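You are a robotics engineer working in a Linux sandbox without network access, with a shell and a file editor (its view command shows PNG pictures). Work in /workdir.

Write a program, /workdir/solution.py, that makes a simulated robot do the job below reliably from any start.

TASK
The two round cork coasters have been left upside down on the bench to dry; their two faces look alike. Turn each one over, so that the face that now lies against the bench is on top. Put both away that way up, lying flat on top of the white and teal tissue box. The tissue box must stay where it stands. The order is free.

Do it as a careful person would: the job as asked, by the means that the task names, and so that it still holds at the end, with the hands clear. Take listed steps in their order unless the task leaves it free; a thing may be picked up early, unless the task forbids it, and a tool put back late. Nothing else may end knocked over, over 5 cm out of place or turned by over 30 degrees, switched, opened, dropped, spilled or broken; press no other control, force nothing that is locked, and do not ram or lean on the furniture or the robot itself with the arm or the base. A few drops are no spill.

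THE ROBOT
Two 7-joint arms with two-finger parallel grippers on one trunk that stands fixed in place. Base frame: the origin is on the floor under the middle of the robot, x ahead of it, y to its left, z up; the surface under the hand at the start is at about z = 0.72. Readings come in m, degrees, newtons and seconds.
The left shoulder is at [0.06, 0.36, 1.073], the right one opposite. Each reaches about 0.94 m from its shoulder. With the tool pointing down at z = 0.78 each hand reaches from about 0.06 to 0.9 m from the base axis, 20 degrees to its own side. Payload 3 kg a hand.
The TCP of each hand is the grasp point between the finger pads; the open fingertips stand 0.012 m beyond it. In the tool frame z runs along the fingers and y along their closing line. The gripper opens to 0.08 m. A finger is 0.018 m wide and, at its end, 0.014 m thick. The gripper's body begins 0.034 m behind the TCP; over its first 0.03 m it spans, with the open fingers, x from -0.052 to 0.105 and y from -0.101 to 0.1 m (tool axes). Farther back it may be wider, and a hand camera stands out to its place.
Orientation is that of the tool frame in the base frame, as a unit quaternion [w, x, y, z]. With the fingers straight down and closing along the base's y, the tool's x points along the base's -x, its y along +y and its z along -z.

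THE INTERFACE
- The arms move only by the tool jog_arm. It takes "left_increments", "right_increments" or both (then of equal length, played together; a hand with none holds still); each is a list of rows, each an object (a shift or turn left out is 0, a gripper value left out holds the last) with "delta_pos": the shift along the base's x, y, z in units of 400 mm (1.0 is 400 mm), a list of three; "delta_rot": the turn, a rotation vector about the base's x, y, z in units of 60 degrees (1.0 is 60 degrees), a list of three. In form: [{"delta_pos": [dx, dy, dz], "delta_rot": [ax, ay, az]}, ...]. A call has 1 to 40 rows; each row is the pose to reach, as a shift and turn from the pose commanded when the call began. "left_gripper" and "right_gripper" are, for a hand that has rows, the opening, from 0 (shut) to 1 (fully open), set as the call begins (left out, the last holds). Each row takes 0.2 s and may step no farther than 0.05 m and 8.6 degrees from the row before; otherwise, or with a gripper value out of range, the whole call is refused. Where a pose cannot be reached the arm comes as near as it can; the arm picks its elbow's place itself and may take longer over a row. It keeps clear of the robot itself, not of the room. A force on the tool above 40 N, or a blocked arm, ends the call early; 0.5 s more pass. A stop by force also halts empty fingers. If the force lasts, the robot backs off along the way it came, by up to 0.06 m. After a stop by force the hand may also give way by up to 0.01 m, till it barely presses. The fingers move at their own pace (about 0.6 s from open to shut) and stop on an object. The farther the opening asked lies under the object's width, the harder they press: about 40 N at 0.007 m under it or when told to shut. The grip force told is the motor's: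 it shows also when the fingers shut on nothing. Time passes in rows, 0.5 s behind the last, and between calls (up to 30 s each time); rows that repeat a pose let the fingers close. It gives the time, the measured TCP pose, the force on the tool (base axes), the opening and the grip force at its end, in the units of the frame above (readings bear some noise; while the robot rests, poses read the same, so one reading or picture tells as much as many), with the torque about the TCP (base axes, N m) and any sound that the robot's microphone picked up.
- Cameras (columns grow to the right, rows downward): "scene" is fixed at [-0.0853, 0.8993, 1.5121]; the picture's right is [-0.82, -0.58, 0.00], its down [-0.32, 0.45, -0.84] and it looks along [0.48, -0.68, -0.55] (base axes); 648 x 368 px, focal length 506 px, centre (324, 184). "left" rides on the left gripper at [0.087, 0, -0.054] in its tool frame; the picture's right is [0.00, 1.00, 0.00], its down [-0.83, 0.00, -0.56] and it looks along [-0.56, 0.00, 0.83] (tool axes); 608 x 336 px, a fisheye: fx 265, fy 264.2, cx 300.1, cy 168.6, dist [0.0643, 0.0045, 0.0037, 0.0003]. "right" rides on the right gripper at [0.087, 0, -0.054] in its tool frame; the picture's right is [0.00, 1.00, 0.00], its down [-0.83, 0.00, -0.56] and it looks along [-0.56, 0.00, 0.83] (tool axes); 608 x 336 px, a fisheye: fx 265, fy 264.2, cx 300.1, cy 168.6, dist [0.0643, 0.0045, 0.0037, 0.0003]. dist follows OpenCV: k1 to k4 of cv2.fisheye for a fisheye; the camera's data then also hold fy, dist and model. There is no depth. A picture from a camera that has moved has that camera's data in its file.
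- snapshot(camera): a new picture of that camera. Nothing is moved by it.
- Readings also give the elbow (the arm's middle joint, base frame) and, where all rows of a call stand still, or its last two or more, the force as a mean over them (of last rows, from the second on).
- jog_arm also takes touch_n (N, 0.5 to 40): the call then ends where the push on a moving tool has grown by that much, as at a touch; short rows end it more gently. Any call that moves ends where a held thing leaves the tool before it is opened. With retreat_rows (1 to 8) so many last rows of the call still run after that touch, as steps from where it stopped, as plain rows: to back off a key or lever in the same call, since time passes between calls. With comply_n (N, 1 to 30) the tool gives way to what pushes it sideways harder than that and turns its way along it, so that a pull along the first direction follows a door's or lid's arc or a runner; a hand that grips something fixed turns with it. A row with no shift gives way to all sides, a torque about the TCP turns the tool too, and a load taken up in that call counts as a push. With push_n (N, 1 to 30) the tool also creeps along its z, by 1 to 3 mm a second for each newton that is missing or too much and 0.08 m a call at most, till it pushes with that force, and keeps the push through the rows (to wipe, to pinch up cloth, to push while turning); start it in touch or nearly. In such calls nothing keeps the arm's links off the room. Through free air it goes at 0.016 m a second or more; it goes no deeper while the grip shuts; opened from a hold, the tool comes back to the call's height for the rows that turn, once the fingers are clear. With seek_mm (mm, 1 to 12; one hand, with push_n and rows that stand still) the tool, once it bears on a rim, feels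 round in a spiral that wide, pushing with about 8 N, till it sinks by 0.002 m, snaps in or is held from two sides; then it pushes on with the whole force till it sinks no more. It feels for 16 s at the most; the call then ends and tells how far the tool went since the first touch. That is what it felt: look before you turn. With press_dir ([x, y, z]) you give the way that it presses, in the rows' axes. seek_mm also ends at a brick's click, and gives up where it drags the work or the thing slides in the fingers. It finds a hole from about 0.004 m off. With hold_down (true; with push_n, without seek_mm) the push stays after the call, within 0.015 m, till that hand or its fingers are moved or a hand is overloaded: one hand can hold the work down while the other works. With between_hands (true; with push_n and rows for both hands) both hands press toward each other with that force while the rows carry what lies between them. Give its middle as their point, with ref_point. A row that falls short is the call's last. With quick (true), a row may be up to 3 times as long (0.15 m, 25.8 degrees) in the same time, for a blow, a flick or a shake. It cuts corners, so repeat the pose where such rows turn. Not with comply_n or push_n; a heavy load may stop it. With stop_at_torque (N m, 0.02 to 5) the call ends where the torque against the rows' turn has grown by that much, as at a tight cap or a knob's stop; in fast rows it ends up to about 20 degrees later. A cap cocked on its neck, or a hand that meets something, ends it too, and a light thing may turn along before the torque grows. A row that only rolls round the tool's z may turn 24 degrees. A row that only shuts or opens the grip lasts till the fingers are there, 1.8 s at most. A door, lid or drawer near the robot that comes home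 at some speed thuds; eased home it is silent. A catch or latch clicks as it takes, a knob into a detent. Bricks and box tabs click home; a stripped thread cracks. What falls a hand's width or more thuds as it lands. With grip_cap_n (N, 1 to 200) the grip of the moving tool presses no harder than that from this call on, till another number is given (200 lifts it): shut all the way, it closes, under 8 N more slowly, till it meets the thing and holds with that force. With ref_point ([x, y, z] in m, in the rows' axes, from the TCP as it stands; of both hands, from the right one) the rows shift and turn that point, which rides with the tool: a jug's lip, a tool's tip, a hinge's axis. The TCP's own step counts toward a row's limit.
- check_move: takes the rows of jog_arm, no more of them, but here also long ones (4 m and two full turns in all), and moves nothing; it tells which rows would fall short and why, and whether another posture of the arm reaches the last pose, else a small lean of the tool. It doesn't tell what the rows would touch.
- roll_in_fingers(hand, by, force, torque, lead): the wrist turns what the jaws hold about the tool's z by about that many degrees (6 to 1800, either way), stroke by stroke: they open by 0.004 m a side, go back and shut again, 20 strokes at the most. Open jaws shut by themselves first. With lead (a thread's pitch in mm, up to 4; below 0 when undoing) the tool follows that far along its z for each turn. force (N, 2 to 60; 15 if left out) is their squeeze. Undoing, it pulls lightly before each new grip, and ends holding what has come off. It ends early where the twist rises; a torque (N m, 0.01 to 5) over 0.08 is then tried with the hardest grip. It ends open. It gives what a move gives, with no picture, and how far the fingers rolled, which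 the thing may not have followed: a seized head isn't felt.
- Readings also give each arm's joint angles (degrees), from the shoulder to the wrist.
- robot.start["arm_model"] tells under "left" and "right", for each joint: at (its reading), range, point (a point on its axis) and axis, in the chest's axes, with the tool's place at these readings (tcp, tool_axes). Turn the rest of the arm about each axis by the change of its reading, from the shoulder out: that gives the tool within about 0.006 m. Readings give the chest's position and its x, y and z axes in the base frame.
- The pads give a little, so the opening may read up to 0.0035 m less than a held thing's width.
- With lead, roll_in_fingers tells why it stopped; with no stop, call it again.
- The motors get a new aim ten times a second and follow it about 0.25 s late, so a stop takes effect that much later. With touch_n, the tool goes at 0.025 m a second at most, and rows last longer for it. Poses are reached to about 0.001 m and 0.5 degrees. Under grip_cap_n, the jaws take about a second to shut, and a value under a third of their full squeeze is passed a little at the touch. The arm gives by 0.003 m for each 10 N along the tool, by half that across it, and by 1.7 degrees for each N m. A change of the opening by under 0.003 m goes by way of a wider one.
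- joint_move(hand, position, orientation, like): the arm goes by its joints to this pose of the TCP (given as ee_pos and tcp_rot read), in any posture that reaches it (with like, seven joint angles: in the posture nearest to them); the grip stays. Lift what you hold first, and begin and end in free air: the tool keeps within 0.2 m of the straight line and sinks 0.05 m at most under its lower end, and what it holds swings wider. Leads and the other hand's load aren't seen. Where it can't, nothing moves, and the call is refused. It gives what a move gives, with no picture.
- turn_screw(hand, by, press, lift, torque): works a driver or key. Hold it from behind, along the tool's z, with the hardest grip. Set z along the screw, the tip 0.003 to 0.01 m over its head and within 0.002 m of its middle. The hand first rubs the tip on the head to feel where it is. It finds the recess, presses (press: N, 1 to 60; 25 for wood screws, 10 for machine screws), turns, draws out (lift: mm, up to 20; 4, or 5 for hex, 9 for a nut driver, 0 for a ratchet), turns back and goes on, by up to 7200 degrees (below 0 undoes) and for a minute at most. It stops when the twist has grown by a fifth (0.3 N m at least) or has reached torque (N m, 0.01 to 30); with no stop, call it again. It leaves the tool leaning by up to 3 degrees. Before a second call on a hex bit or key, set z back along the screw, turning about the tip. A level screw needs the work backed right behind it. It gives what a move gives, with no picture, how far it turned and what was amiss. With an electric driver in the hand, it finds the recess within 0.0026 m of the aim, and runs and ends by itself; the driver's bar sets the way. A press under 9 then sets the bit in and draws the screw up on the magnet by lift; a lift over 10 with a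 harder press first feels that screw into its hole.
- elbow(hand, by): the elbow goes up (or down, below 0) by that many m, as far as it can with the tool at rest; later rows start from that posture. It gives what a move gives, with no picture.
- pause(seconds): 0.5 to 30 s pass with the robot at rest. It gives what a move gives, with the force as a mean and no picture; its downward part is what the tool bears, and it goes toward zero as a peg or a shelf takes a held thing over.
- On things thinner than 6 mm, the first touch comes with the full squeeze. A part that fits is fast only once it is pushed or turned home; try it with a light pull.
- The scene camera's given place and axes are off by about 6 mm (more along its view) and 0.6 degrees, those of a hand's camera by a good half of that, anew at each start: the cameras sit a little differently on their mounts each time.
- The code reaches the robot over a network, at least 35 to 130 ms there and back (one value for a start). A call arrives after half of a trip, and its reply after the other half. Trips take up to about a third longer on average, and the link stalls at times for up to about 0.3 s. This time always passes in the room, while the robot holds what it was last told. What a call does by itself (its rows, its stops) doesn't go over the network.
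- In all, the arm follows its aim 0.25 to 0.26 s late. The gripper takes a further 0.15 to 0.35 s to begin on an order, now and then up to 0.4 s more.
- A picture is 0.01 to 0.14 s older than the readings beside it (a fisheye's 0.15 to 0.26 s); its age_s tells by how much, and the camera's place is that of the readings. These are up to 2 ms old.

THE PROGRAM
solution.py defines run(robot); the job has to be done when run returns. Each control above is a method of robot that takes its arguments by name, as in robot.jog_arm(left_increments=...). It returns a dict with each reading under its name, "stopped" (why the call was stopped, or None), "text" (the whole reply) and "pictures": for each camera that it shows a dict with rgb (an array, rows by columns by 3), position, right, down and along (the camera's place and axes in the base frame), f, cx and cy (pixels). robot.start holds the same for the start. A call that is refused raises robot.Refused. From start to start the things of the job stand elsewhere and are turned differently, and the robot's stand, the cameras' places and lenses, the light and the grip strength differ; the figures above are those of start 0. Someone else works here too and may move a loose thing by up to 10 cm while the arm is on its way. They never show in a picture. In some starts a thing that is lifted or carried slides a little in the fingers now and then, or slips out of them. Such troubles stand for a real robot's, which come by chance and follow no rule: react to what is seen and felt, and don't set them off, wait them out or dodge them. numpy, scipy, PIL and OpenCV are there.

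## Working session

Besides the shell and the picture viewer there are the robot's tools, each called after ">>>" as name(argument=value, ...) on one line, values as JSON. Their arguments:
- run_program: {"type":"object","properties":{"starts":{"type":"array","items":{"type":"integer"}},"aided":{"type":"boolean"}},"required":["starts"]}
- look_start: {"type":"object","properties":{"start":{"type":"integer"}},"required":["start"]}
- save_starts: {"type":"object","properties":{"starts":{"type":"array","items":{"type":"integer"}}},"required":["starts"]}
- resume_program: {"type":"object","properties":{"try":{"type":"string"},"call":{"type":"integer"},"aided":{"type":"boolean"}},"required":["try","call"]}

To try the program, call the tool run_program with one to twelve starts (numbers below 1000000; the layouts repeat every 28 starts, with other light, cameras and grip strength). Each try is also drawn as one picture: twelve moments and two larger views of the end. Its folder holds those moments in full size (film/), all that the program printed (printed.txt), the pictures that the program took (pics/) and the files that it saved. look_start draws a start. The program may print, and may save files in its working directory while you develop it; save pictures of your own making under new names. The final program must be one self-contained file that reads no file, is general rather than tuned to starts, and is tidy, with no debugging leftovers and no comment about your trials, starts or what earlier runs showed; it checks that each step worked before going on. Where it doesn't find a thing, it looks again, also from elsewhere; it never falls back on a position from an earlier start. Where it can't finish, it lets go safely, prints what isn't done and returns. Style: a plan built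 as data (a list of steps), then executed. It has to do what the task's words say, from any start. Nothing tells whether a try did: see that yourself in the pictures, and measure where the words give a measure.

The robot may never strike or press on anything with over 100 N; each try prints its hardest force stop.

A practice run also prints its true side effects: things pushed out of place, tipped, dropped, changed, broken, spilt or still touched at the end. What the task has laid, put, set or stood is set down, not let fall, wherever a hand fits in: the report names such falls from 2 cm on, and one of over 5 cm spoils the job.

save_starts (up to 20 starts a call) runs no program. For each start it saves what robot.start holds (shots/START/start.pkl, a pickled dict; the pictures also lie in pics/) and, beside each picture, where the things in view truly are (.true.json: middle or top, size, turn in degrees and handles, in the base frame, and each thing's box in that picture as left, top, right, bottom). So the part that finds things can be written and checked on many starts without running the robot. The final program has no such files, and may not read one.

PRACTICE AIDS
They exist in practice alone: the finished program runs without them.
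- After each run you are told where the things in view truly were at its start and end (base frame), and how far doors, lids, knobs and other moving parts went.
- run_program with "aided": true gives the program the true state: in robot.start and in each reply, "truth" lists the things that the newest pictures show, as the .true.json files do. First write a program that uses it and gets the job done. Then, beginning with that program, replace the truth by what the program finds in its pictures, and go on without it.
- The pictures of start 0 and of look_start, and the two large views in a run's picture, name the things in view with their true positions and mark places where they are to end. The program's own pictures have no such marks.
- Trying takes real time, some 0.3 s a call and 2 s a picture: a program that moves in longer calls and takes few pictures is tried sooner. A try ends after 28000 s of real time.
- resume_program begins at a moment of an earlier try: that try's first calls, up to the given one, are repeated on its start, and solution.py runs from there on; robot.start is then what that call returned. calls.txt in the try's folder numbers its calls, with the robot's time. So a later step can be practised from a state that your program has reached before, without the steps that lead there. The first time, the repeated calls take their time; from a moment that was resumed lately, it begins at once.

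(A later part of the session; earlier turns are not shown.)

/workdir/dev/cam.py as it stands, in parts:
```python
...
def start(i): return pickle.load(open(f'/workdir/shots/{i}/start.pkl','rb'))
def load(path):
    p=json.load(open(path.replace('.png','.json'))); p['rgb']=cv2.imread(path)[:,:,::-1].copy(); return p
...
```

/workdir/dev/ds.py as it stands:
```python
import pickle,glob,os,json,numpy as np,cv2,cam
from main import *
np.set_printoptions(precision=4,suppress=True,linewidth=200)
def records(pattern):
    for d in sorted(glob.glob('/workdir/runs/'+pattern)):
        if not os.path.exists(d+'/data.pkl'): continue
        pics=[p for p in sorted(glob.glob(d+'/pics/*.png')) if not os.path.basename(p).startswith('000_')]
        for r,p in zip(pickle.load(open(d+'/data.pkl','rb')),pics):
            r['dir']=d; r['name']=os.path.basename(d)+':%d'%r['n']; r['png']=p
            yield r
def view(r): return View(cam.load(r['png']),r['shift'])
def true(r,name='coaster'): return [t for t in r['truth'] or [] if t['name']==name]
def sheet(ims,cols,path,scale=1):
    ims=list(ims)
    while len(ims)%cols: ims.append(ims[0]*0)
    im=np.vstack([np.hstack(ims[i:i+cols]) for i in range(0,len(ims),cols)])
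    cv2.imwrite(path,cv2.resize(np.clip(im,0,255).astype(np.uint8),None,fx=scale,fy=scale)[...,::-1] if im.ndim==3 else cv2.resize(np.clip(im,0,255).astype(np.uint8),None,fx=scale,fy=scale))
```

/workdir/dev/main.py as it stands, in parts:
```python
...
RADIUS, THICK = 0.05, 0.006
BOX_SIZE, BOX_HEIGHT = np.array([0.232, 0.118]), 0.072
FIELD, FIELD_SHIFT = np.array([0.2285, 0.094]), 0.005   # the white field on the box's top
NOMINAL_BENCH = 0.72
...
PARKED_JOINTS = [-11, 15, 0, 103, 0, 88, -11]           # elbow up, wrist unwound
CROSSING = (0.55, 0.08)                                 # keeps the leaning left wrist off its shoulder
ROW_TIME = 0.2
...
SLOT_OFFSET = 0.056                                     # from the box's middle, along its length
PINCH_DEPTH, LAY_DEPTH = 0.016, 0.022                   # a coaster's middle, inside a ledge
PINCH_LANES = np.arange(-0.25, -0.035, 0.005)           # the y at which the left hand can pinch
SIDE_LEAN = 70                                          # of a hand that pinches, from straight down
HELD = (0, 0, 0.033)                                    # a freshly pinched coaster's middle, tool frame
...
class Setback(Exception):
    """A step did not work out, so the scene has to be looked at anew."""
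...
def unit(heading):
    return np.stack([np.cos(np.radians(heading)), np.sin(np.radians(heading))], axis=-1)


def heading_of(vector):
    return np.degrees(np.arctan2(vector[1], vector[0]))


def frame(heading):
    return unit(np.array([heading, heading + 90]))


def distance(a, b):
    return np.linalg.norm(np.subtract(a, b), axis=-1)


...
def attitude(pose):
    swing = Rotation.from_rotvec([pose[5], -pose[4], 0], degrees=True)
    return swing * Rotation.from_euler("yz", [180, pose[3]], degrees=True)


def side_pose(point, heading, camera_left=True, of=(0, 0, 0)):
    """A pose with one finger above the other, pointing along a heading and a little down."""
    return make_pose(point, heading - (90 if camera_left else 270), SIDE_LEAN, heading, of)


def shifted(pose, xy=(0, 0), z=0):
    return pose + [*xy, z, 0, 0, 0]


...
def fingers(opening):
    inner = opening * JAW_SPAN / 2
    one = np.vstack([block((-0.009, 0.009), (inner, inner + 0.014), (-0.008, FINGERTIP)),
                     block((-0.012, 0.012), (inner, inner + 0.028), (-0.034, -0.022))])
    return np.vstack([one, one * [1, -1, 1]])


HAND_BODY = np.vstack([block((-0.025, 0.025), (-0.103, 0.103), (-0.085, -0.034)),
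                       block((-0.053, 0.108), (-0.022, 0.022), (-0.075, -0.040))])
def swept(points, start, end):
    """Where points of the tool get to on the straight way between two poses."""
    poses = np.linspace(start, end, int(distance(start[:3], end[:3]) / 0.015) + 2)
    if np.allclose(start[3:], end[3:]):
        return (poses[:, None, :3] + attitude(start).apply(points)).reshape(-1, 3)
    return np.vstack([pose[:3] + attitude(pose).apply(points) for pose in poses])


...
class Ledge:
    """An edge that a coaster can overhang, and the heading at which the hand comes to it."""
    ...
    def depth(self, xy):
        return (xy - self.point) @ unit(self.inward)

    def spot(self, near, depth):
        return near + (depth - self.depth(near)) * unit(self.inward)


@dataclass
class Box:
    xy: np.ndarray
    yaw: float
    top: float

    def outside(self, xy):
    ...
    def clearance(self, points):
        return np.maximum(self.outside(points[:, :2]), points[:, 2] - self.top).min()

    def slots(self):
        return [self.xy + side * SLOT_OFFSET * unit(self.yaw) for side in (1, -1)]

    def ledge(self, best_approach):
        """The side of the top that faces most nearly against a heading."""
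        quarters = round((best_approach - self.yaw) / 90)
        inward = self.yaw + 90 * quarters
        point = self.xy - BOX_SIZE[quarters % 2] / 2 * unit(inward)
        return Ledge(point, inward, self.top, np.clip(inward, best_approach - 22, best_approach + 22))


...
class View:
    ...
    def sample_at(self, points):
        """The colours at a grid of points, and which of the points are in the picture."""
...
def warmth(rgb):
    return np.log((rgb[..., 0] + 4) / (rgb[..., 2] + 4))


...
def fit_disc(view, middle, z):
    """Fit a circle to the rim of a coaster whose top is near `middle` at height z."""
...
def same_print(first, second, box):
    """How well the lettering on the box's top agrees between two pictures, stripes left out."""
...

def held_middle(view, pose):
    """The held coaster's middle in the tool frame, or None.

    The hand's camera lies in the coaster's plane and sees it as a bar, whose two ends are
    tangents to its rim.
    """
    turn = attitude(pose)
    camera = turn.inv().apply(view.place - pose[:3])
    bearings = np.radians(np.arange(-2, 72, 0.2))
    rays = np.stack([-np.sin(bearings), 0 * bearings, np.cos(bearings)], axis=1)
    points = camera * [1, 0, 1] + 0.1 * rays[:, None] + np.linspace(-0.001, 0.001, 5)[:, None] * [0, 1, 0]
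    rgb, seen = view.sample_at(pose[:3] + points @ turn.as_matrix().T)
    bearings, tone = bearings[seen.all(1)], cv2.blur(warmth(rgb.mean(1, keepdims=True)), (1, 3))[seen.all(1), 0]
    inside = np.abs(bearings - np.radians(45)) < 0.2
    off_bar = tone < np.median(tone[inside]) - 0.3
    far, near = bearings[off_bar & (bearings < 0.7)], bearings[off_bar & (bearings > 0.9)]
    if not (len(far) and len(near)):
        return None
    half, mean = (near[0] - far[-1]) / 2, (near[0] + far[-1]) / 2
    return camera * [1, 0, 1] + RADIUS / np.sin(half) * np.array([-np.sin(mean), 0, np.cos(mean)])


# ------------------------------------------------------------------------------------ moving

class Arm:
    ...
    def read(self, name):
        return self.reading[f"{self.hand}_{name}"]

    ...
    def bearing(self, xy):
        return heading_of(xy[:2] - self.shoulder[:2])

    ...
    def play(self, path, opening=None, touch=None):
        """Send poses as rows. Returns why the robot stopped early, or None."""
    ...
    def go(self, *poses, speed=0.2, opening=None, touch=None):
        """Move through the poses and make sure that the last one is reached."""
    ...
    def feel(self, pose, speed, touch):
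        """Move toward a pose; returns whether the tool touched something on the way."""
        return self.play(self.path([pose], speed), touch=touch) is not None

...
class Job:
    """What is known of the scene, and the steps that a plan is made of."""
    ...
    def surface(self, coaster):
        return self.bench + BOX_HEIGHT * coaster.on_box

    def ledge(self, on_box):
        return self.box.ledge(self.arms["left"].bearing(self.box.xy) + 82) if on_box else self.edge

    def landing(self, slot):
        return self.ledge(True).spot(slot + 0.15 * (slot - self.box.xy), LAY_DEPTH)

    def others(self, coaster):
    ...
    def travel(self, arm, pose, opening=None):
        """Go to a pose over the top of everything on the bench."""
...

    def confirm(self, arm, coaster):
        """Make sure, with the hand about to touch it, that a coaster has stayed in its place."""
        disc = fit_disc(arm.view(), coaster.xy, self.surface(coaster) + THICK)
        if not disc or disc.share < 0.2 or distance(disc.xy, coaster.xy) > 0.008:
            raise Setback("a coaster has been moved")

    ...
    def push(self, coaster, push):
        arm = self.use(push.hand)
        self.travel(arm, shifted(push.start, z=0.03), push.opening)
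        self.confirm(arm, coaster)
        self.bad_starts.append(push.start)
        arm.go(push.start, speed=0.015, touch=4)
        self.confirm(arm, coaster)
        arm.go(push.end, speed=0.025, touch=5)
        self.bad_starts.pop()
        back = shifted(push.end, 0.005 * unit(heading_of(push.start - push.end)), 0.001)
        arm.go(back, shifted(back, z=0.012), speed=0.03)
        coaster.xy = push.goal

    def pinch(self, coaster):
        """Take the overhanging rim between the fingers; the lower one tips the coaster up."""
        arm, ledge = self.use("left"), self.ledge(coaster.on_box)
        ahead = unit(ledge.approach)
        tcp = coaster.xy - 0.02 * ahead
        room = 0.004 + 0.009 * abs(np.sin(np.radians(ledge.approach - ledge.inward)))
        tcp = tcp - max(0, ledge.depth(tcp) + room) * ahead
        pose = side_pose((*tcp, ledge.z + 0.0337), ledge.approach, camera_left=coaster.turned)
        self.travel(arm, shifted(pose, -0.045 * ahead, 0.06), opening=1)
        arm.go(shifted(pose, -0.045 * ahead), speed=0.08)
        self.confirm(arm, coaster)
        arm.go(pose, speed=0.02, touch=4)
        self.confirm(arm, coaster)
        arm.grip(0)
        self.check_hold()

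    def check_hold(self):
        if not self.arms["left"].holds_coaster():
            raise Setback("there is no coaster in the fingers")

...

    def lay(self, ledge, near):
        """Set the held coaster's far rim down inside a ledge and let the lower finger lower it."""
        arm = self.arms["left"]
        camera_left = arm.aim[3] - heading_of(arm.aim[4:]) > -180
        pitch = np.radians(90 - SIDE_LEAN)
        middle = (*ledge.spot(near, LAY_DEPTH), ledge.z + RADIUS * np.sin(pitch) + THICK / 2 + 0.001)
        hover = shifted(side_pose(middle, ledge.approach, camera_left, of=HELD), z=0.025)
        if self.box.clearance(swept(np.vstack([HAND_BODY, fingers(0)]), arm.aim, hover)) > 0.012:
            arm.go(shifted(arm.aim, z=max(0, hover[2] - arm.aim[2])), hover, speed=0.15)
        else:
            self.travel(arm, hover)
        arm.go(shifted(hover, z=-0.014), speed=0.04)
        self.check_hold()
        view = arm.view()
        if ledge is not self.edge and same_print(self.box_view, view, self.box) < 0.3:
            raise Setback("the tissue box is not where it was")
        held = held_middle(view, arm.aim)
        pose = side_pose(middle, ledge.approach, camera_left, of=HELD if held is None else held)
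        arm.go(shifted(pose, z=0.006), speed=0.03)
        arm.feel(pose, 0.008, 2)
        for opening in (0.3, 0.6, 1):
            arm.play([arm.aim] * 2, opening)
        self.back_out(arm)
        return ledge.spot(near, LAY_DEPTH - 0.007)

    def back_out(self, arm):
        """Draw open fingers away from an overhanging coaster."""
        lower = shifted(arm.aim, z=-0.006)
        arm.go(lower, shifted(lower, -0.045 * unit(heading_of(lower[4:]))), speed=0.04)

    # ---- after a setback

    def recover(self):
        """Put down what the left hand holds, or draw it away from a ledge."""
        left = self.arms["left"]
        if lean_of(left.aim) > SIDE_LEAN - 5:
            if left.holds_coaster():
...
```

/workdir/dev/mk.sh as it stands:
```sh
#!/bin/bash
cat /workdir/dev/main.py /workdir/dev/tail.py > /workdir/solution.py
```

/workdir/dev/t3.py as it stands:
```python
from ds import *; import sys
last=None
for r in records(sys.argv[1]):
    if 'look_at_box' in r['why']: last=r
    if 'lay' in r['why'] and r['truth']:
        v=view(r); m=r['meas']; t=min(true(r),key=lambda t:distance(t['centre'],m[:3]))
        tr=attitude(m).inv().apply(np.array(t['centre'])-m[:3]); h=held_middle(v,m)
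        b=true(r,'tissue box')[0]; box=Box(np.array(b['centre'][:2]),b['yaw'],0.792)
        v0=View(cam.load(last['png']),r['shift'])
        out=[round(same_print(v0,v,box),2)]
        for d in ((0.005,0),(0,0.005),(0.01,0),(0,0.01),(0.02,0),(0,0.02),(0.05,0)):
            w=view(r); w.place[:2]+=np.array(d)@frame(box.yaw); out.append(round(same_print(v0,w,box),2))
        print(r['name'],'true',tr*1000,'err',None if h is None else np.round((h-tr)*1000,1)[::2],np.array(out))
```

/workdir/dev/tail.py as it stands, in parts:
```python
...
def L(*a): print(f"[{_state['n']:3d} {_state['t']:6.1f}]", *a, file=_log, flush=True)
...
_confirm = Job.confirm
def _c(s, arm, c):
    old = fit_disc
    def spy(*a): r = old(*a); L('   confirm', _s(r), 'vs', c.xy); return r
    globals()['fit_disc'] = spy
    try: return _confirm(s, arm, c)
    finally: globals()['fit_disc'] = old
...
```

View /workdir/view/lay.png

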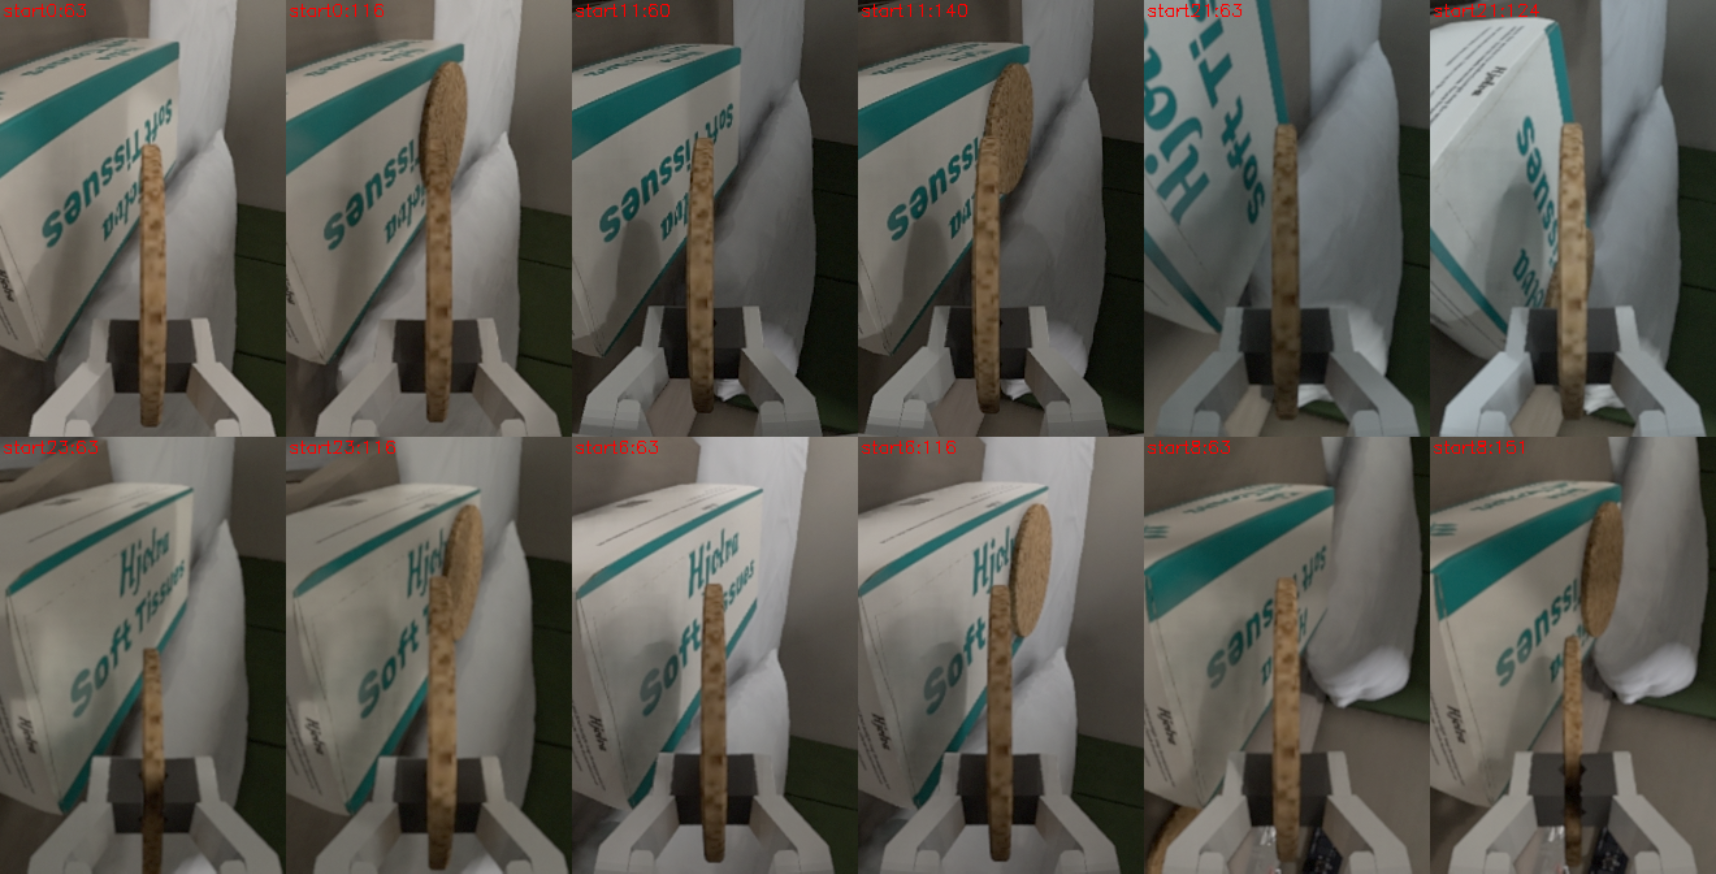

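```bash
cd /workdir/dev; cp main.py main_v1.py; python - <<'E'
s=open('main.py').read()
def rep(a,b,n=1):
    global s
    assert s.count(a)==n,(a,s.count(a))
    s=s.replace(a,b)
rep('np.array([0.2285, 0.094]), 0.005   #','np.array([0.23, 0.0946]), 0.005    #')
rep('''PINCH_DEPTH, LAY_DEPTH = 0.016, 0.022                   # a coaster's middle, inside a ledge
''','''PINCH_DEPTH, LAID_DEPTH = 0.016, 0.019                  # a coaster's middle, inside a ledge
DRAG = 0.007                                            # how far the opening fingers draw it back
''')
rep('''CROSSING = (0.55, 0.08)    ''','''WRIST_RANGE = (0.325, 0.685)                            # handy for a leaning wrist, from its shoulder
CROSSING = (0.55, 0.08)    ''')
rep('''        return near + (depth - self.depth(near)) * unit(self.inward)
''','''        return near + (depth - self.depth(near)) * unit(self.inward)

    def skew(self):
        return abs(self.approach - self.inward)

    def finger_room(self):
        """How far outside the TCP has to stay for the lower finger to pass."""
        return 0.0045 + 0.009 * np.sin(np.radians(self.skew()))
''')
rep('''    def ledge(self, best_approach):
        """The side of the top that faces most nearly against a heading."""
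        quarters = round((best_approach - self.yaw) / 90)
        inward = self.yaw + 90 * quarters
        point = self.xy - BOX_SIZE[quarters % 2] / 2 * unit(inward)
        return Ledge(point, inward, self.top, np.clip(inward, best_approach - 22, best_approach + 22))
''','''    def ledge(self, heading, skew):
        """The side of the top that faces most nearly against a heading."""
        quarters = round((heading - self.yaw) / 90)
        inward = self.yaw + 90 * quarters
        return Ledge(self.xy - BOX_SIZE[quarters % 2] / 2 * unit(inward), inward, self.top, inward + skew)
''')
rep('''        return self.box.ledge(self.arms["left"].bearing(self.box.xy) + 82) if on_box else self.edge

    def landing(self, slot):
        return self.ledge(True).spot(slot + 0.15 * (slot - self.box.xy), LAY_DEPTH)
''','''        """The bench's edge, or the side of the box that the left hand meets most squarely."""
        if not on_box:
            return self.edge
        arm = self.arms["left"]

        def strain(ledge):
            wrists = [ledge.spot(slot, 0) - 0.2 * unit(ledge.approach) for slot in self.box.slots()]
            off = np.abs(distance(wrists, arm.shoulder[:2]) - np.mean(WRIST_RANGE)).max()
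            return off + 20 * max(0, off - np.ptp(WRIST_RANGE) / 2) + 0.01 * ledge.skew()

        headings = arm.bearing(self.box.xy) + np.array([45, 135])
        return min((self.box.ledge(*way) for way in product(headings, range(-21, 22, 3))), key=strain)

    def landing(self, slot):
        return self.ledge(True).spot(slot + 0.15 * (slot - self.box.xy), LAID_DEPTH)
''')
a=s.index('def held_middle'); b=s.index('# ------------------------------------------------------------------------------------ moving')
s=s[:a]+'''def held_middle(view, pose):
    """The held coaster's middle in the tool frame.

    The hand's camera lies in the coaster's plane and sees it as a bar, whose two ends are
    tangents to its rim. If they make no sense, the coaster is taken to sit as it was pinched.
    """
    turn = attitude(pose)
    camera = turn.inv().apply(view.place - pose[:3]) * [1, 0, 1]

    def ray(bearing):
        return np.stack([-np.sin(np.radians(bearing)), 0 * bearing, np.cos(np.radians(bearing))], axis=-1)

    bearings = np.arange(0, 72, 0.2)
    points = camera + 0.1 * ray(bearings)[:, None] + np.linspace(-0.001, 0.001, 5)[:, None] * [0, 1, 0]
    rgb, seen = view.sample_at(pose[:3] + points @ turn.as_matrix().T)
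    bearings, tone = bearings[seen.all(1)], cv2.blur(warmth(rgb.mean(1, keepdims=True)), (1, 3))[seen.all(1), 0]
    on_bar = tone > np.median(tone[np.abs(bearings - 45) < 5]) - 0.3
    far, near = bearings[~on_bar & (bearings < 42)].max(initial=0), bearings[on_bar].max() + on_bar[-1]
    middle = camera + RADIUS / np.sin(np.radians(near - far) / 2) * ray((near + far) / 2)
    return middle if np.linalg.norm(middle) < 0.062 and middle[2] > 0.02 else np.array(HELD)


'''+s[b:]
rep('''    def confirm(self, arm, coaster):
        """Make sure, with the hand about to touch it, that a coaster has stayed in its place."""
        disc = fit_disc(arm.view(), coaster.xy, self.surface(coaster) + THICK)
        if not disc or disc.share < 0.2 or distance(disc.xy, coaster.xy) > 0.008:''','''    def confirm(self, arm, coaster, tolerance=0.008):
        """Make sure, with the hand about to touch it, that a coaster has stayed in its place."""
        disc = fit_disc(arm.view(), coaster.xy, self.surface(coaster) + THICK)
        if not disc or disc.share < 0.2 or distance(disc.xy, coaster.xy) > tolerance:''')
rep('''        room = 0.004 + 0.009 * abs(np.sin(np.radians(ledge.approach - ledge.inward)))
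        tcp = tcp - max(0, ledge.depth(tcp) + room) * ahead
''','''        tcp = tcp - max(0, ledge.depth(tcp) + ledge.finger_room()) * ahead
''')
rep('''        self.confirm(arm, coaster)
        arm.go(pose, speed=0.02, touch=4)
        self.confirm(arm, coaster)
''','''        self.confirm(arm, coaster, 0.015)
        arm.go(pose, speed=0.02, touch=4)
        self.confirm(arm, coaster, 0.015)
''')
a=s.index('    def lay(self, ledge, near):'); b=s.index('    def back_out')
s=s[:a]+'''    def lay(self, ledge, near):
        """Set the held coaster's far rim down inside a ledge and let the lower finger lower it.

        Returns where the coaster should then lie.
        """
        arm = self.arms["left"]
        pose, _ = self.lay_pose(ledge, near, HELD)
        hover = shifted(pose, z=0.025)
        if self.box.clearance(swept(np.vstack([HAND_BODY, fingers(0)]), arm.aim, hover)) > 0.012:
            arm.go(shifted(arm.aim, z=max(0, hover[2] - arm.aim[2])), hover, speed=0.15)
        else:
            self.travel(arm, hover)
        arm.feel(shifted(pose, z=0.006), 0.015, 2)
        self.check_hold()
        view = arm.view()
        if ledge is not self.edge and same_print(self.box_view, view, self.box) < 0.3:
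            raise Setback("the tissue box is not where it was")
        pose, middle = self.lay_pose(ledge, near, held_middle(view, arm.aim))
        arm.go(shifted(pose, z=0.006), speed=0.03)
        arm.feel(pose, 0.008, 2)
        self.check_hold()
        for opening in (0.3, 0.6, 1):
            arm.play([arm.aim] * 2, opening)
        self.back_out(arm)
        return middle - DRAG * unit(ledge.approach)

    def lay_pose(self, ledge, near, held):
        """The pose at which a held coaster's far rim meets the surface, and the xy of its middle."""
        aim = self.arms["left"].aim
        pose = side_pose((0, 0, 0), ledge.approach, camera_left=aim[3] - heading_of(aim[4:]) > -180)
        middle = attitude(pose).apply(held)
        pose[:2] = ledge.spot(near - middle[:2], -ledge.finger_room())
        pose[2] = ledge.z + RADIUS * np.cos(np.radians(SIDE_LEAN)) + THICK / 2 + 0.001 - middle[2]
        return pose, pose[:2] + middle[:2]

'''+s[b:]
open('main.py','w').write(s)
E
python t3.py '01[12]*' | cut -c1-90
cat > t6.py <<'E'
from main import *; import cam,kin,json,sys
np.set_printoptions(precision=0,suppress=True,linewidth=200)
def track(K,q,poses):
    worst=99
    for a,b in zip(poses,poses[1:]):
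        for p in np.linspace(a,b,10):
            q,e=K.ik(p[:3],attitude(p).as_matrix(),q,it=14,center=0.02)
            if e>0.003: return None
            worst=min(worst,np.min(np.minimum(q-K.rng[:,0],K.rng[:,1]-q)))
    return q,worst
class R: start=cam.start(0)
job=Job(R); K=kin.Kin(R.start,'left'); sh=np.array([0.06,0.36])
boxes=[]
for i in range(28):
    b=[t for t in json.load(open(f'../shots/{i}/pics/000_left.true.json'))['things'] if t['name']=='tissue box'][0]
    boxes.append(Box(np.array(b['centre'][:2]),b['yaw'],0.792))
rng=np.random.default_rng(0)
for i in range(30): boxes.append(Box(sh+rng.uniform(0.37,0.6)*unit(rng.uniform(-22,12)),rng.uniform(0,180),0.792))
roll=side_pose((0.5,-0.1,0.83),0); q0,_=K.ik(roll[:3],attitude(roll).as_matrix(),[35,41,30,118,-116,75,58],center=0.01)
for i,box in enumerate(boxes):
    job.box=box; L=job.ledge(True); res=[]
    for s in box.slots():
        tcp=L.spot(job.landing(s),-0.006); p=side_pose((*tcp,0.825),L.approach); r=track(K,q0,[roll,shifted(p,z=0.025),p,shifted(p,-0.045*unit(L.approach))])
        wr=p[:3]-0.207*attitude(p).apply([0,0,1])
        res.append('X' if r is None else f'{r[1]:.0f}/{distance(wr[:2],sh):.2f}')
    print(i,round(float(distance(box.xy,sh)),2),round(L.inward),round(L.approach-L.inward),res)
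E
python t6.py
```

```text
011_start0:63 true [-0.6856  0.0231 34.3799] err [-1.3 -0.3] [ 0.75  0.54  0.7   0.47  0.3
011_start0:116 true [ 1.3428 -0.3654 35.0223] err [ 23.5 -10.8] [ 0.7   0.5   0.63  0.46  
011_start11:60 true [ 0.025  -0.0272 33.5168] err [-1.9  0.8] [ 0.83  0.62  0.68  0.55  0.
011_start11:140 true [ 1.3577  0.188  32.4125] err [ 8.2 -3.9] [ 0.81  0.61  0.69  0.55  0
012_start21:63 true [ 0.895   0.454  33.5457] err [-0.8  0.9] [ 0.94  0.69  0.74  0.46  0.
012_start21:124 true [ 1.3289  0.0793 33.1016] err [ 1.9 -6.6] [ 0.74  0.5   0.6   0.28  0
012_start23:63 true [-29.1189  -0.166   34.949 ] err [-5.4  9.1] [ 0.64  0.66  0.4   0.43 
012_start23:116 true [ 0.3392 -0.1145 33.1331] err [3.2 0.3] [0.62 0.61 0.38 0.41 0.17 0.2
012_start6:63 true [-0.1777  0.3666 32.8068] err [-2.3  1.3] [0.56 0.54 0.47 0.4  0.3  0.2
012_start6:116 true [-0.2575 -0.4316 33.0507] err [-3.5  2.1] [0.58 0.57 0.5  0.41 0.32 0.
012_start8:63 true [-0.0323  0.3662 33.4354] err [ 0.6 -0.1] [0.61 0.5  0.61 0.49 0.38 0.4
012_start8:151 true [-29.6816   0.0592  44.046 ] err [ 0.1 -0.1] [ 0.74  0.56  0.76  0.44 
0 0.46 97 0 ['45/0.63', '45/0.63']
1 0.52 104 0 ['44/0.65', '44/0.65']
2 0.55 36 0 ['22/0.34', '22/0.34']
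3 0.52 97 0 ['43/0.66', '43/0.66']
4 0.46 57 0 ['39/0.45', '17/0.32']
5 0.41 117 0 ['45/0.59', '45/0.59']
6 0.52 111 0 ['44/0.65', '44/0.65']
7 0.48 62 0 ['44/0.48', '44/0.48']
8 0.53 53 0 ['45/0.50', '45/0.50']
9 0.51 55 0 ['35/0.43', '35/0.43']
10 0.55 54 0 ['31/0.40', '45/0.53']
11 0.49 83 0 ['44/0.64', '44/0.64']
12 0.48 110 -6 ['35/0.69', '35/0.69']
13 0.54 14 15 ['19/0.32', '35/0.42']
14 0.52 24 0 ['20/0.33', '20/0.33']
15 0.53 77 0 ['45/0.56', '45/0.56']
16 0.5 95 0 ['43/0.51', '45/0.63']
17 0.49 102 0 ['45/0.59', '38/0.68']
18 0.55 24 0 ['26/0.37', '26/0.37']
19 0.49 129 -15 ['36/0.69', '36/0.69']
20 0.57 34 0 ['23/0.35', '41/0.46']
21 0.58 14 0 ['26/0.37', '26/0.37']
22 0.5 84 0 ['45/0.54', '45/0.65']
23 0.38 74 0 ['30/0.40', '30/0.40']
24 0.47 74 0 ['45/0.51', '45/0.51']
25 0.46 21 3 ['19/0.33', '19/0.33']
26 0.49 33 3 ['20/0.33', '20/0.33']
27 0.52 91 0 ['45/0.60', '45/0.60']
28 0.52 97 -6 ['38/0.69', '45/0.59']
29 0.37 164 0 ['31/0.68', '31/0.68']
30 0.51 98 0 ['45/0.62', '45/0.62']
31 0.59 90 0 ['43/0.68', '45/0.56']
32 0.57 41 0 ['37/0.44', '45/0.57']
33 0.41 97 0 ['45/0.52', '45/0.52']
34 0.44 95 0 ['45/0.61', '42/0.51']
35 0.4 116 0 ['45/0.61', '45/0.61']
36 0.51 89 0 ['45/0.55', '43/0.66']
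37 0.6 27 0 ['18/0.34', '35/0.43']
38 0.53 24 3 ['19/0.32', '19/0.32']
39 0.54 56 0 ['42/0.47', '42/0.47']
40 0.48 78 0 ['29/0.40', '45/0.53']
41 0.45 58 0 ['31/0.40', '31/0.40']
42 0.51 70 0 ['45/0.55', '45/0.55']
43 0.57 22 0 ['22/0.34', '40/0.45']
44 0.39 142 0 ['40/0.65', '40/0.65']
45 0.43 101 0 ['45/0.56', '37/0.46']
46 0.45 81 0 ['45/0.58', '45/0.58']
47 0.55 9 12 ['19/0.33', '19/0.33']
48 0.46 106 0 ['37/0.68', '41/0.60']
49 0.5 31 6 ['18/0.32', '38/0.44']
50 0.42 66 0 ['22/0.35', '22/0.35']
51 0.39 77 0 ['24/0.36', '43/0.48']
52 0.47 90 0 ['44/0.52', '44/0.52']
53 0.47 89 0 ['42/0.48', '45/0.59']
54 0.59 46 0 ['34/0.42', '45/0.54']
55 0.48 51 0 ['20/0.33', '41/0.46']
56 0.47 128 -6 ['35/0.69', '35/0.69']
57 0.58 41 0 ['38/0.44', '45/0.57']
```

```bash
cd /workdir/dev; sed -i 's/WRIST_RANGE = (0.325, 0.685)  /WRIST_RANGE = (0.32, 0.70)    /' main.py; python t6.py | awk '$4!=0'; ./mk.sh
```

```text
13 0.54 14 12 ['17/0.31', '33/0.41']
19 0.49 129 -9 ['31/0.70', '31/0.70']
38 0.53 24 3 ['19/0.32', '19/0.32']
47 0.55 9 12 ['19/0.33', '19/0.33']
49 0.5 31 6 ['18/0.32', '38/0.44']
```

>>> run_program(starts=[8,12,13,14,19,25,4,5], aided=true)

```text
start 8: the program crashed; ended at 121 s after 53 calls; force stops 0; side effects: none; picture: runs/013_start8/film.png
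truly, at the start (base frame, m): coaster middle [0.687, 0.041, 0.723], turned -90.0 degrees; tissue box middle [0.573, 0.232, 0.756], turned -127.0 degrees; coaster middle [0.682, -0.08, 0.723], turned -90.0 degrees; room key middle [0.865, -0.2, 0.721], turned -90.0 degrees; right bench drawer middle [0.694, -0.349, 0.593], slid to 0.0 (shut 0.0, open 0.36); left bench drawer middle [0.694, 0.248, 0.593], slid to 0.0 (shut 0.0, open 0.36)
truly, at the end (base frame, m): coaster middle [0.687, 0.041, 0.723], turned -90.0 degrees; tissue box middle [0.573, 0.232, 0.756], turned -127.0 degrees; coaster middle [0.495, -0.082, 0.723], turned -90.0 degrees; right bench drawer middle [0.694, -0.349, 0.593], slid to 0.0 (shut 0.0, open 0.36)
truly, parts that move: right bench drawer slides from 0 (shut) to 360 (open) mm: 0 at the start, 0 to 0 on the way, 0 at the end; left bench drawer slides from 0 (shut) to 360 (open) mm: 0 at the start, 0 to 0 on the way, 0 at the end
time 121.1 calls 53
Traceback (most recent call last):
  File "solution.py", line 1041, in run
    try: _run(Proxy(robot))
         ~~~~^^^^^^^^^^^^^^
  File "solution.py", line 962, in run
    execute(plan)
    ~~~~~~~^^^^^^
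  File "solution.py", line 1035, in execute
    try: step(*arguments)
         ~~~~^^^^^^^^^^^^
  File "solution.py", line 859, in pinch
    self.confirm(arm, coaster, 0.015)
    ~~~~~~~~~~~~^^^^^^^^^^^^^^^^^^^^^
TypeError: _c() takes 3 positional arguments but 4 were given

start 12: the program crashed; ended at 150 s after 67 calls; force stops 0; side effects: none; picture: runs/013_start12/film.png
truly, at the start (base frame, m): coaster middle [0.637, -0.009, 0.723], turned -90.0 degrees; tissue box middle [0.531, 0.266, 0.756], turned -70.0 degrees; coaster middle [0.632, -0.13, 0.723], turned -90.0 degrees; room key middle [0.815, -0.25, 0.721], turned -90.0 degrees; left bench drawer middle [0.644, 0.198, 0.593], slid to 0.0 (shut 0.0, open 0.36)
truly, at the end (base frame, m): coaster middle [0.637, -0.009, 0.723], turned -90.0 degrees; tissue box middle [0.531, 0.266, 0.756], turned -70.0 degrees; coaster middle [0.446, -0.2, 0.723], turned -90.0 degrees; room key middle [0.815, -0.25, 0.721], turned -90.0 degrees
truly, parts that move: left bench drawer slides from 0 (shut) to 360 (open) mm: 0 at the start, 0 to 0 on the way, 0 at the end; right bench drawer slides from 0 (shut) to 360 (open) mm: 0 at the start, 0 to 0 on the way, 0 at the end
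Setback: a coaster has been moved.
time 150.3 calls 67
Traceback (most recent call last):
  File "solution.py", line 1041, in run
    try: _run(Proxy(robot))
         ~~~~^^^^^^^^^^^^^^
  File "solution.py", line 962, in run
    execute(plan)
    ~~~~~~~^^^^^^
  File "solution.py", line 1035, in execute
    try: step(*arguments)
         ~~~~^^^^^^^^^^^^
  File "solution.py", line 859, in pinch
    self.confirm(arm, coaster, 0.015)
    ~~~~~~~~~~~~^^^^^^^^^^^^^^^^^^^^^
TypeError: _c() takes 3 positional arguments but 4 were given

start 13: the program crashed; ended at 120 s after 53 calls; force stops 0; side effects: none; picture: runs/013_start13/film.png
truly, at the start (base frame, m): coaster middle [0.687, 0.041, 0.723], turned -90.0 degrees; tissue box middle [0.588, 0.247, 0.756], turned 104.0 degrees; coaster middle [0.682, -0.08, 0.723], turned -90.0 degrees; room key middle [0.865, -0.2, 0.721], turned -90.0 degrees
truly, at the end (base frame, m): coaster middle [0.687, 0.041, 0.723], turned -90.0 degrees; tissue box middle [0.588, 0.247, 0.756], turned 104.0 degrees; coaster middle [0.495, -0.082, 0.723], turned -91.0 degrees; right bench drawer middle [0.694, -0.349, 0.593], slid to 0.0 (shut 0.0, open 0.36)
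truly, parts that move: right bench drawer slides from 0 (shut) to 360 (open) mm: 0 at the start, 0 to 0 on the way, 0 at the end; left bench drawer slides from 0 (shut) to 360 (open) mm: 0 at the start, 0 to 0 on the way, 0 at the end
time 120.4 calls 53
Traceback (most recent call last):
  File "solution.py", line 1041, in run
    try: _run(Proxy(robot))
         ~~~~^^^^^^^^^^^^^^
  File "solution.py", line 962, in run
    execute(plan)
    ~~~~~~~^^^^^^
  File "solution.py", line 1035, in execute
    try: step(*arguments)
         ~~~~^^^^^^^^^^^^
  File "solution.py", line 859, in pinch
    self.confirm(arm, coaster, 0.015)
    ~~~~~~~~~~~~^^^^^^^^^^^^^^^^^^^^^
TypeError: _c() takes 3 positional arguments but 4 were given

start 14: the program crashed; ended at 121 s after 53 calls; force stops 0; side effects: none; picture: runs/013_start14/film.png
truly, at the start (base frame, m): coaster middle [0.637, -0.009, 0.723], turned -90.0 degrees; tissue box middle [0.562, 0.235, 0.756], turned 24.0 degrees; coaster middle [0.632, -0.13, 0.723], turned -90.0 degrees; room key middle [0.815, -0.25, 0.721], turned -90.0 degrees; left white pillow middle [0.926, 0.561, 0.792]; coiled ivory cable small plug middle [0.893, -0.035, 0.732], turned -177.0 degrees
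truly, at the end (base frame, m): coaster middle [0.637, -0.009, 0.723], turned -90.0 degrees; tissue box middle [0.562, 0.235, 0.756], turned 24.0 degrees; coaster middle [0.445, -0.13, 0.723], turned -89.0 degrees; room key middle [0.815, -0.25, 0.721], turned -90.0 degrees
truly, parts that move: right bench drawer slides from 0 (shut) to 360 (open) mm: 0 at the start, 0 to 0 on the way, 0 at the end; left bench drawer slides from 0 (shut) to 360 (open) mm: 0 at the start, 0 to 0 on the way, 0 at the end
time 120.9 calls 53
Traceback (most recent call last):
  File "solution.py", line 1041, in run
    try: _run(Proxy(robot))
         ~~~~^^^^^^^^^^^^^^
  File "solution.py", line 962, in run
    execute(plan)
    ~~~~~~~^^^^^^
  File "solution.py", line 1035, in execute
    try: step(*arguments)
         ~~~~^^^^^^^^^^^^
  File "solution.py", line 859, in pinch
    self.confirm(arm, coaster, 0.015)
    ~~~~~~~~~~~~^^^^^^^^^^^^^^^^^^^^^
TypeError: _c() takes 3 positional arguments but 4 were given

start 19: the program crashed; ended at 119 s after 53 calls; force stops 0; side effects: none; picture: runs/013_start19/film.png
truly, at the start (base frame, m): coaster middle [0.637, -0.009, 0.723], turned -90.0 degrees; tissue box middle [0.549, 0.397, 0.756], turned 129.0 degrees; coaster middle [0.632, -0.13, 0.723], turned -90.0 degrees; room key middle [0.815, -0.25, 0.721], turned -90.0 degrees; left bench drawer middle [0.644, 0.198, 0.593], slid to 0.0 (shut 0.0, open 0.36)
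truly, at the end (base frame, m): coaster middle [0.637, -0.009, 0.723], turned -90.0 degrees; tissue box middle [0.549, 0.397, 0.756], turned 129.0 degrees; coaster middle [0.447, -0.129, 0.723], turned -90.0 degrees; room key middle [0.815, -0.25, 0.721], turned -90.0 degrees
truly, parts that move: left bench drawer slides from 0 (shut) to 360 (open) mm: 0 at the start, 0 to 0 on the way, 0 at the end; right bench drawer slides from 0 (shut) to 360 (open) mm: 0 at the start, 0 to 0 on the way, 0 at the end
time 118.9 calls 53
Traceback (most recent call last):
  File "solution.py", line 1041, in run
    try: _run(Proxy(robot))
         ~~~~^^^^^^^^^^^^^^
  File "solution.py", line 962, in run
    execute(plan)
    ~~~~~~~^^^^^^
  File "solution.py", line 1035, in execute
    try: step(*arguments)
         ~~~~^^^^^^^^^^^^
  File "solution.py", line 859, in pinch
    self.confirm(arm, coaster, 0.015)
    ~~~~~~~~~~~~^^^^^^^^^^^^^^^^^^^^^
TypeError: _c() takes 3 positional arguments but 4 were given

start 25: the program crashed; ended at 123 s after 53 calls; force stops 0; side effects: none; picture: runs/013_start25/film.png
truly, at the start (base frame, m): coaster middle [0.587, -0.009, 0.723], turned -90.0 degrees; tissue box middle [0.482, 0.178, 0.756], turned -159.0 degrees; coaster middle [0.582, -0.13, 0.723], turned -90.0 degrees; room key middle [0.765, -0.25, 0.721], turned -90.0 degrees; left bench drawer middle [0.594, 0.198, 0.593], slid to 0.0 (shut 0.0, open 0.36); front left coiled white cable wide plug middle [0.851, 0.05, 0.735], turned 25.0 degrees; coiled ivory cable small plug middle [0.843, -0.035, 0.732], turned -177.0 degrees; front left coiled white cable small plug middle [0.88, 0.066, 0.733], turned 40.0 degrees; front left coiled white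 cable middle [0.869, 0.045, 0.727]; coiled ivory cable middle [0.867, -0.018, 0.727]; left white pillow middle [0.876, 0.561, 0.792]
truly, at the end (base frame, m): coaster middle [0.587, -0.009, 0.723], turned -90.0 degrees; tissue box middle [0.482, 0.178, 0.756], turned -159.0 degrees; coaster middle [0.396, -0.132, 0.723], turned -89.0 degrees; right bench drawer middle [0.594, -0.399, 0.593], slid to 0.0 (shut 0.0, open 0.36); room key middle [0.765, -0.25, 0.721], turned -90.0 degrees
truly, parts that move: left bench drawer slides from 0 (shut) to 360 (open) mm: 0 at the start, 0 to 0 on the way, 0 at the end; right bench drawer slides from 0 (shut) to 360 (open) mm: 0 at the start, 0 to 0 on the way, 0 at the end
time 123.2 calls 53
Traceback (most recent call last):
  File "solution.py", line 1041, in run
    try: _run(Proxy(robot))
         ~~~~^^^^^^^^^^^^^^
  File "solution.py", line 962, in run
    execute(plan)
    ~~~~~~~^^^^^^
  File "solution.py", line 1035, in execute
    try: step(*arguments)
         ~~~~^^^^^^^^^^^^
  File "solution.py", line 859, in pinch
    self.confirm(arm, coaster, 0.015)
    ~~~~~~~~~~~~^^^^^^^^^^^^^^^^^^^^^
TypeError: _c() takes 3 positional arguments but 4 were given

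start 4: the program crashed; ended at 120 s after 53 calls; force stops 1, the hardest at 40 N; side effects: none; picture: runs/013_start4/film.png
truly, at the start (base frame, m): coaster middle [0.587, -0.009, 0.723], turned -90.0 degrees; tissue box middle [0.515, 0.356, 0.756], turned -33.0 degrees; coaster middle [0.582, -0.13, 0.723], turned -90.0 degrees; room key middle [0.765, -0.25, 0.721], turned -90.0 degrees; left bench drawer middle [0.594, 0.198, 0.593], slid to 0.0 (shut 0.0, open 0.36); right bench drawer middle [0.594, -0.399, 0.593], slid to 0.0 (shut 0.0, open 0.36); coiled ivory cable small plug middle [0.843, -0.034, 0.732], turned -177.0 degrees; left white pillow middle [0.875, 0.561, 0.792]; coiled ivory cable middle [0.867, -0.018, 0.727]
truly, at the end (base frame, m): coaster middle [0.587, -0.009, 0.723], turned -90.0 degrees; tissue box middle [0.515, 0.356, 0.756], turned -33.0 degrees; coaster middle [0.396, -0.129, 0.723], turned -91.0 degrees; room key middle [0.765, -0.25, 0.721], turned -90.0 degrees
truly, parts that move: left bench drawer slides from 0 (shut) to 360 (open) mm: 0 at the start, 0 to 0 on the way, 0 at the end; right bench drawer slides from 0 (shut) to 360 (open) mm: 0 at the start, 0 to 0 on the way, 0 at the end
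time 119.7 calls 53
Traceback (most recent call last):
  File "solution.py", line 1041, in run
    try: _run(Proxy(robot))
         ~~~~^^^^^^^^^^^^^^
  File "solution.py", line 962, in run
    execute(plan)
    ~~~~~~~^^^^^^
  File "solution.py", line 1035, in execute
    try: step(*arguments)
         ~~~~^^^^^^^^^^^^
  File "solution.py", line 859, in pinch
    self.confirm(arm, coaster, 0.015)
    ~~~~~~~~~~~~^^^^^^^^^^^^^^^^^^^^^
TypeError: _c() takes 3 positional arguments but 4 were given

start 5: the program crashed; ended at 144 s after 67 calls; force stops 0; side effects: none; picture: runs/013_start5/film.png
truly, at the start (base frame, m): coaster middle [0.587, 0.041, 0.723], turned -90.0 degrees; tissue box middle [0.465, 0.435, 0.756], turned -63.0 degrees; coaster middle [0.582, -0.08, 0.723], turned -90.0 degrees; room key middle [0.765, -0.2, 0.721], turned -90.0 degrees; left bench drawer middle [0.594, 0.248, 0.593], slid to 0.0 (shut 0.0, open 0.36); coiled ivory cable small plug middle [0.843, 0.016, 0.732], turned -177.0 degrees
truly, at the end (base frame, m): coaster middle [0.587, 0.041, 0.723], turned -90.0 degrees; tissue box middle [0.465, 0.435, 0.756], turned -63.0 degrees; coaster middle [0.396, -0.164, 0.723], turned -89.0 degrees; right bench drawer middle [0.594, -0.349, 0.593], slid to 0.0 (shut 0.0, open 0.36); room key middle [0.765, -0.2, 0.721], turned -90.0 degrees
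truly, parts that move: left bench drawer slides from 0 (shut) to 360 (open) mm: 0 at the start, 0 to 0 on the way, 0 at the end; right bench drawer slides from 0 (shut) to 360 (open) mm: 0 at the start, 0 to 0 on the way, 0 at the end; organiser box lid turns from 0 (shut) to 200 (open) degrees: 188.4 at the start, 188.4 to 188.4 on the way, 188.4 at the end
Setback: a coaster has been moved.
time 143.5 calls 67
Traceback (most recent call last):
  File "solution.py", line 1041, in run
    try: _run(Proxy(robot))
         ~~~~^^^^^^^^^^^^^^
  File "solution.py", line 962, in run
    execute(plan)
    ~~~~~~~^^^^^^
  File "solution.py", line 1035, in execute
    try: step(*arguments)
         ~~~~^^^^^^^^^^^^
  File "solution.py", line 859, in pinch
    self.confirm(arm, coaster, 0.015)
    ~~~~~~~~~~~~^^^^^^^^^^^^^^^^^^^^^
TypeError: _c() takes 3 positional arguments but 4 were given
```

```bash
cd /workdir/dev; sed -i 's/def _c(s, arm, c):/def _c(s, arm, c, *t):/; s/return _confirm(s, arm, c)/return _confirm(s, arm, c, *t)/' tail.py; ./mk.sh; grep -n -B8 -A8 '!!.*force\|!!.*stopped' ../runs/013_start4/log.txt | cut -c1-330 | tail -50; cat ../runs/013_start4/calls.txt | head -30 | cut -c1-200
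```

```text
2-[  1    1.9]    jog left JM [0.5798, 0.4601, 1.0405] [-9, 14, -1, 103, -4, 88, -9] 
3-[  2    4.5]    jog right 10 [0.5778, -0.1494, 0.9897] w 0.08 F [0.4, 0.7, 0.0] q [14, 24, 5, 96, 8, 89, 18] 
4-[  3    4.5]    find_edge (Ledge(point=array([ 0.374 , -0.1506]), inward=np.float64(0.5), z=0.72, approach=np.float64(0.5)), []) cpu 0.4
5-[  3    4.5]   truth [([0.587, -0.009, 0.723], 180), ([0.582, -0.13, 0.723], 180)]
6-[  3    4.5] STEP feel_bench []
7-[  4    4.5]    find_discs ['[ 0.5769 -0.1278] sc 1.001 sh 1.00 err [-5.1  2.2]', '[ 0.5823 -0.0058] sc 0.996 sh 1.00 err [-4.7  3.2]'] cpu 0.1
8-[  5    9.4]    jog right 18 [0.4748, -0.2993, 0.7668] w 0.0 F [1.2, -0.2, -1.0] q [8, 21, 0, 150, 1, 9, 7] 
9-[  6   11.8]    jog right 9 [0.4753, -0.2992, 0.7468] w 0.0 F [-0.2, 0.5, -0.5] q [8, 25, 0, 149, 2, 6, 7] 
10:[  7   16.4]    jog right 40 [0.4759, -0.2983, 0.7323] w 0.0139 F [-0.9, -0.3, 0.0] q [8, 27, 0, 148, 2, 5, 7] !!['stopped in row 21 (right hand): the force on the tool passed its limit at 40 N (the readings are from after the stop); the commanded pose is now the measured one']
11-[  8   18.4]    jog right 7 [0.4758, -0.2991, 0.7619] w 0.0001 F [-0.4, -0.4, -0.4] q [8, 22, 0, 150, 1, 9, 7] 
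12-[  8   18.4]   truth [([0.587, -0.009, 0.723], 180), ([0.582, -0.13, 0.723], 180)]
13-[  8   18.4] STEP find_box []
14-[  9   21.1]    jog right 11 [0.4765, -0.2987, 0.9398] w 0.0001 F [0.1, -0.7, 0.4] q [9, -9, 0, 151, 0, 38, 8] 
15-[ 10   23.3]    jog right JM [0.58, -0.4607, 1.0398] [-8, 14, -2, 102, -4, 89, -9] 
16-[ 11   25.9]    jog left 10 [0.5831, 0.3204, 1.0344] w 0.08 F [-0.2, -0.2, 0.6] q [-1, 14, 5, 103, 1, 88, 4] 
17-[ 13   27.9]    jog left 7 [0.58, 0.3489, 1.0083] w 0.08 F [-0.5, 0.1, 0.3] q [-2, 13, 4, 108, 0, 82, 2] 
18-[ 14   27.9]    fit_box ('[0.5186 0.3577] sc 0.971 sh 0.98 err [3.6 1.7]', np.float64(147.2), -33.0) cpu 0.2
1 1.9 s joint_move
2 4.5 s jog_arm
3 4.6 s snapshot
4 5.1 s snapshot
5 9.4 s jog_arm
6 11.8 s jog_arm
7 16.4 s jog_arm
8 18.4 s jog_arm
9 21.1 s jog_arm
10 23.3 s joint_move
11 25.9 s jog_arm
12 25.9 s snapshot
13 27.9 s jog_arm
14 28.0 s snapshot
15 33.1 s jog_arm
16 33.2 s snapshot
17 38.2 s jog_arm
18 38.2 s snapshot
19 40.0 s joint_move
20 43.7 s jog_arm
21 43.8 s snapshot
22 48.8 s jog_arm
23 48.9 s snapshot
24 53.6 s jog_arm
25 53.7 s snapshot
26 56.3 s jog_arm
27 56.4 s snapshot
28 59.1 s jog_arm
29 59.1 s snapshot
30 59.4 s snapshot
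```

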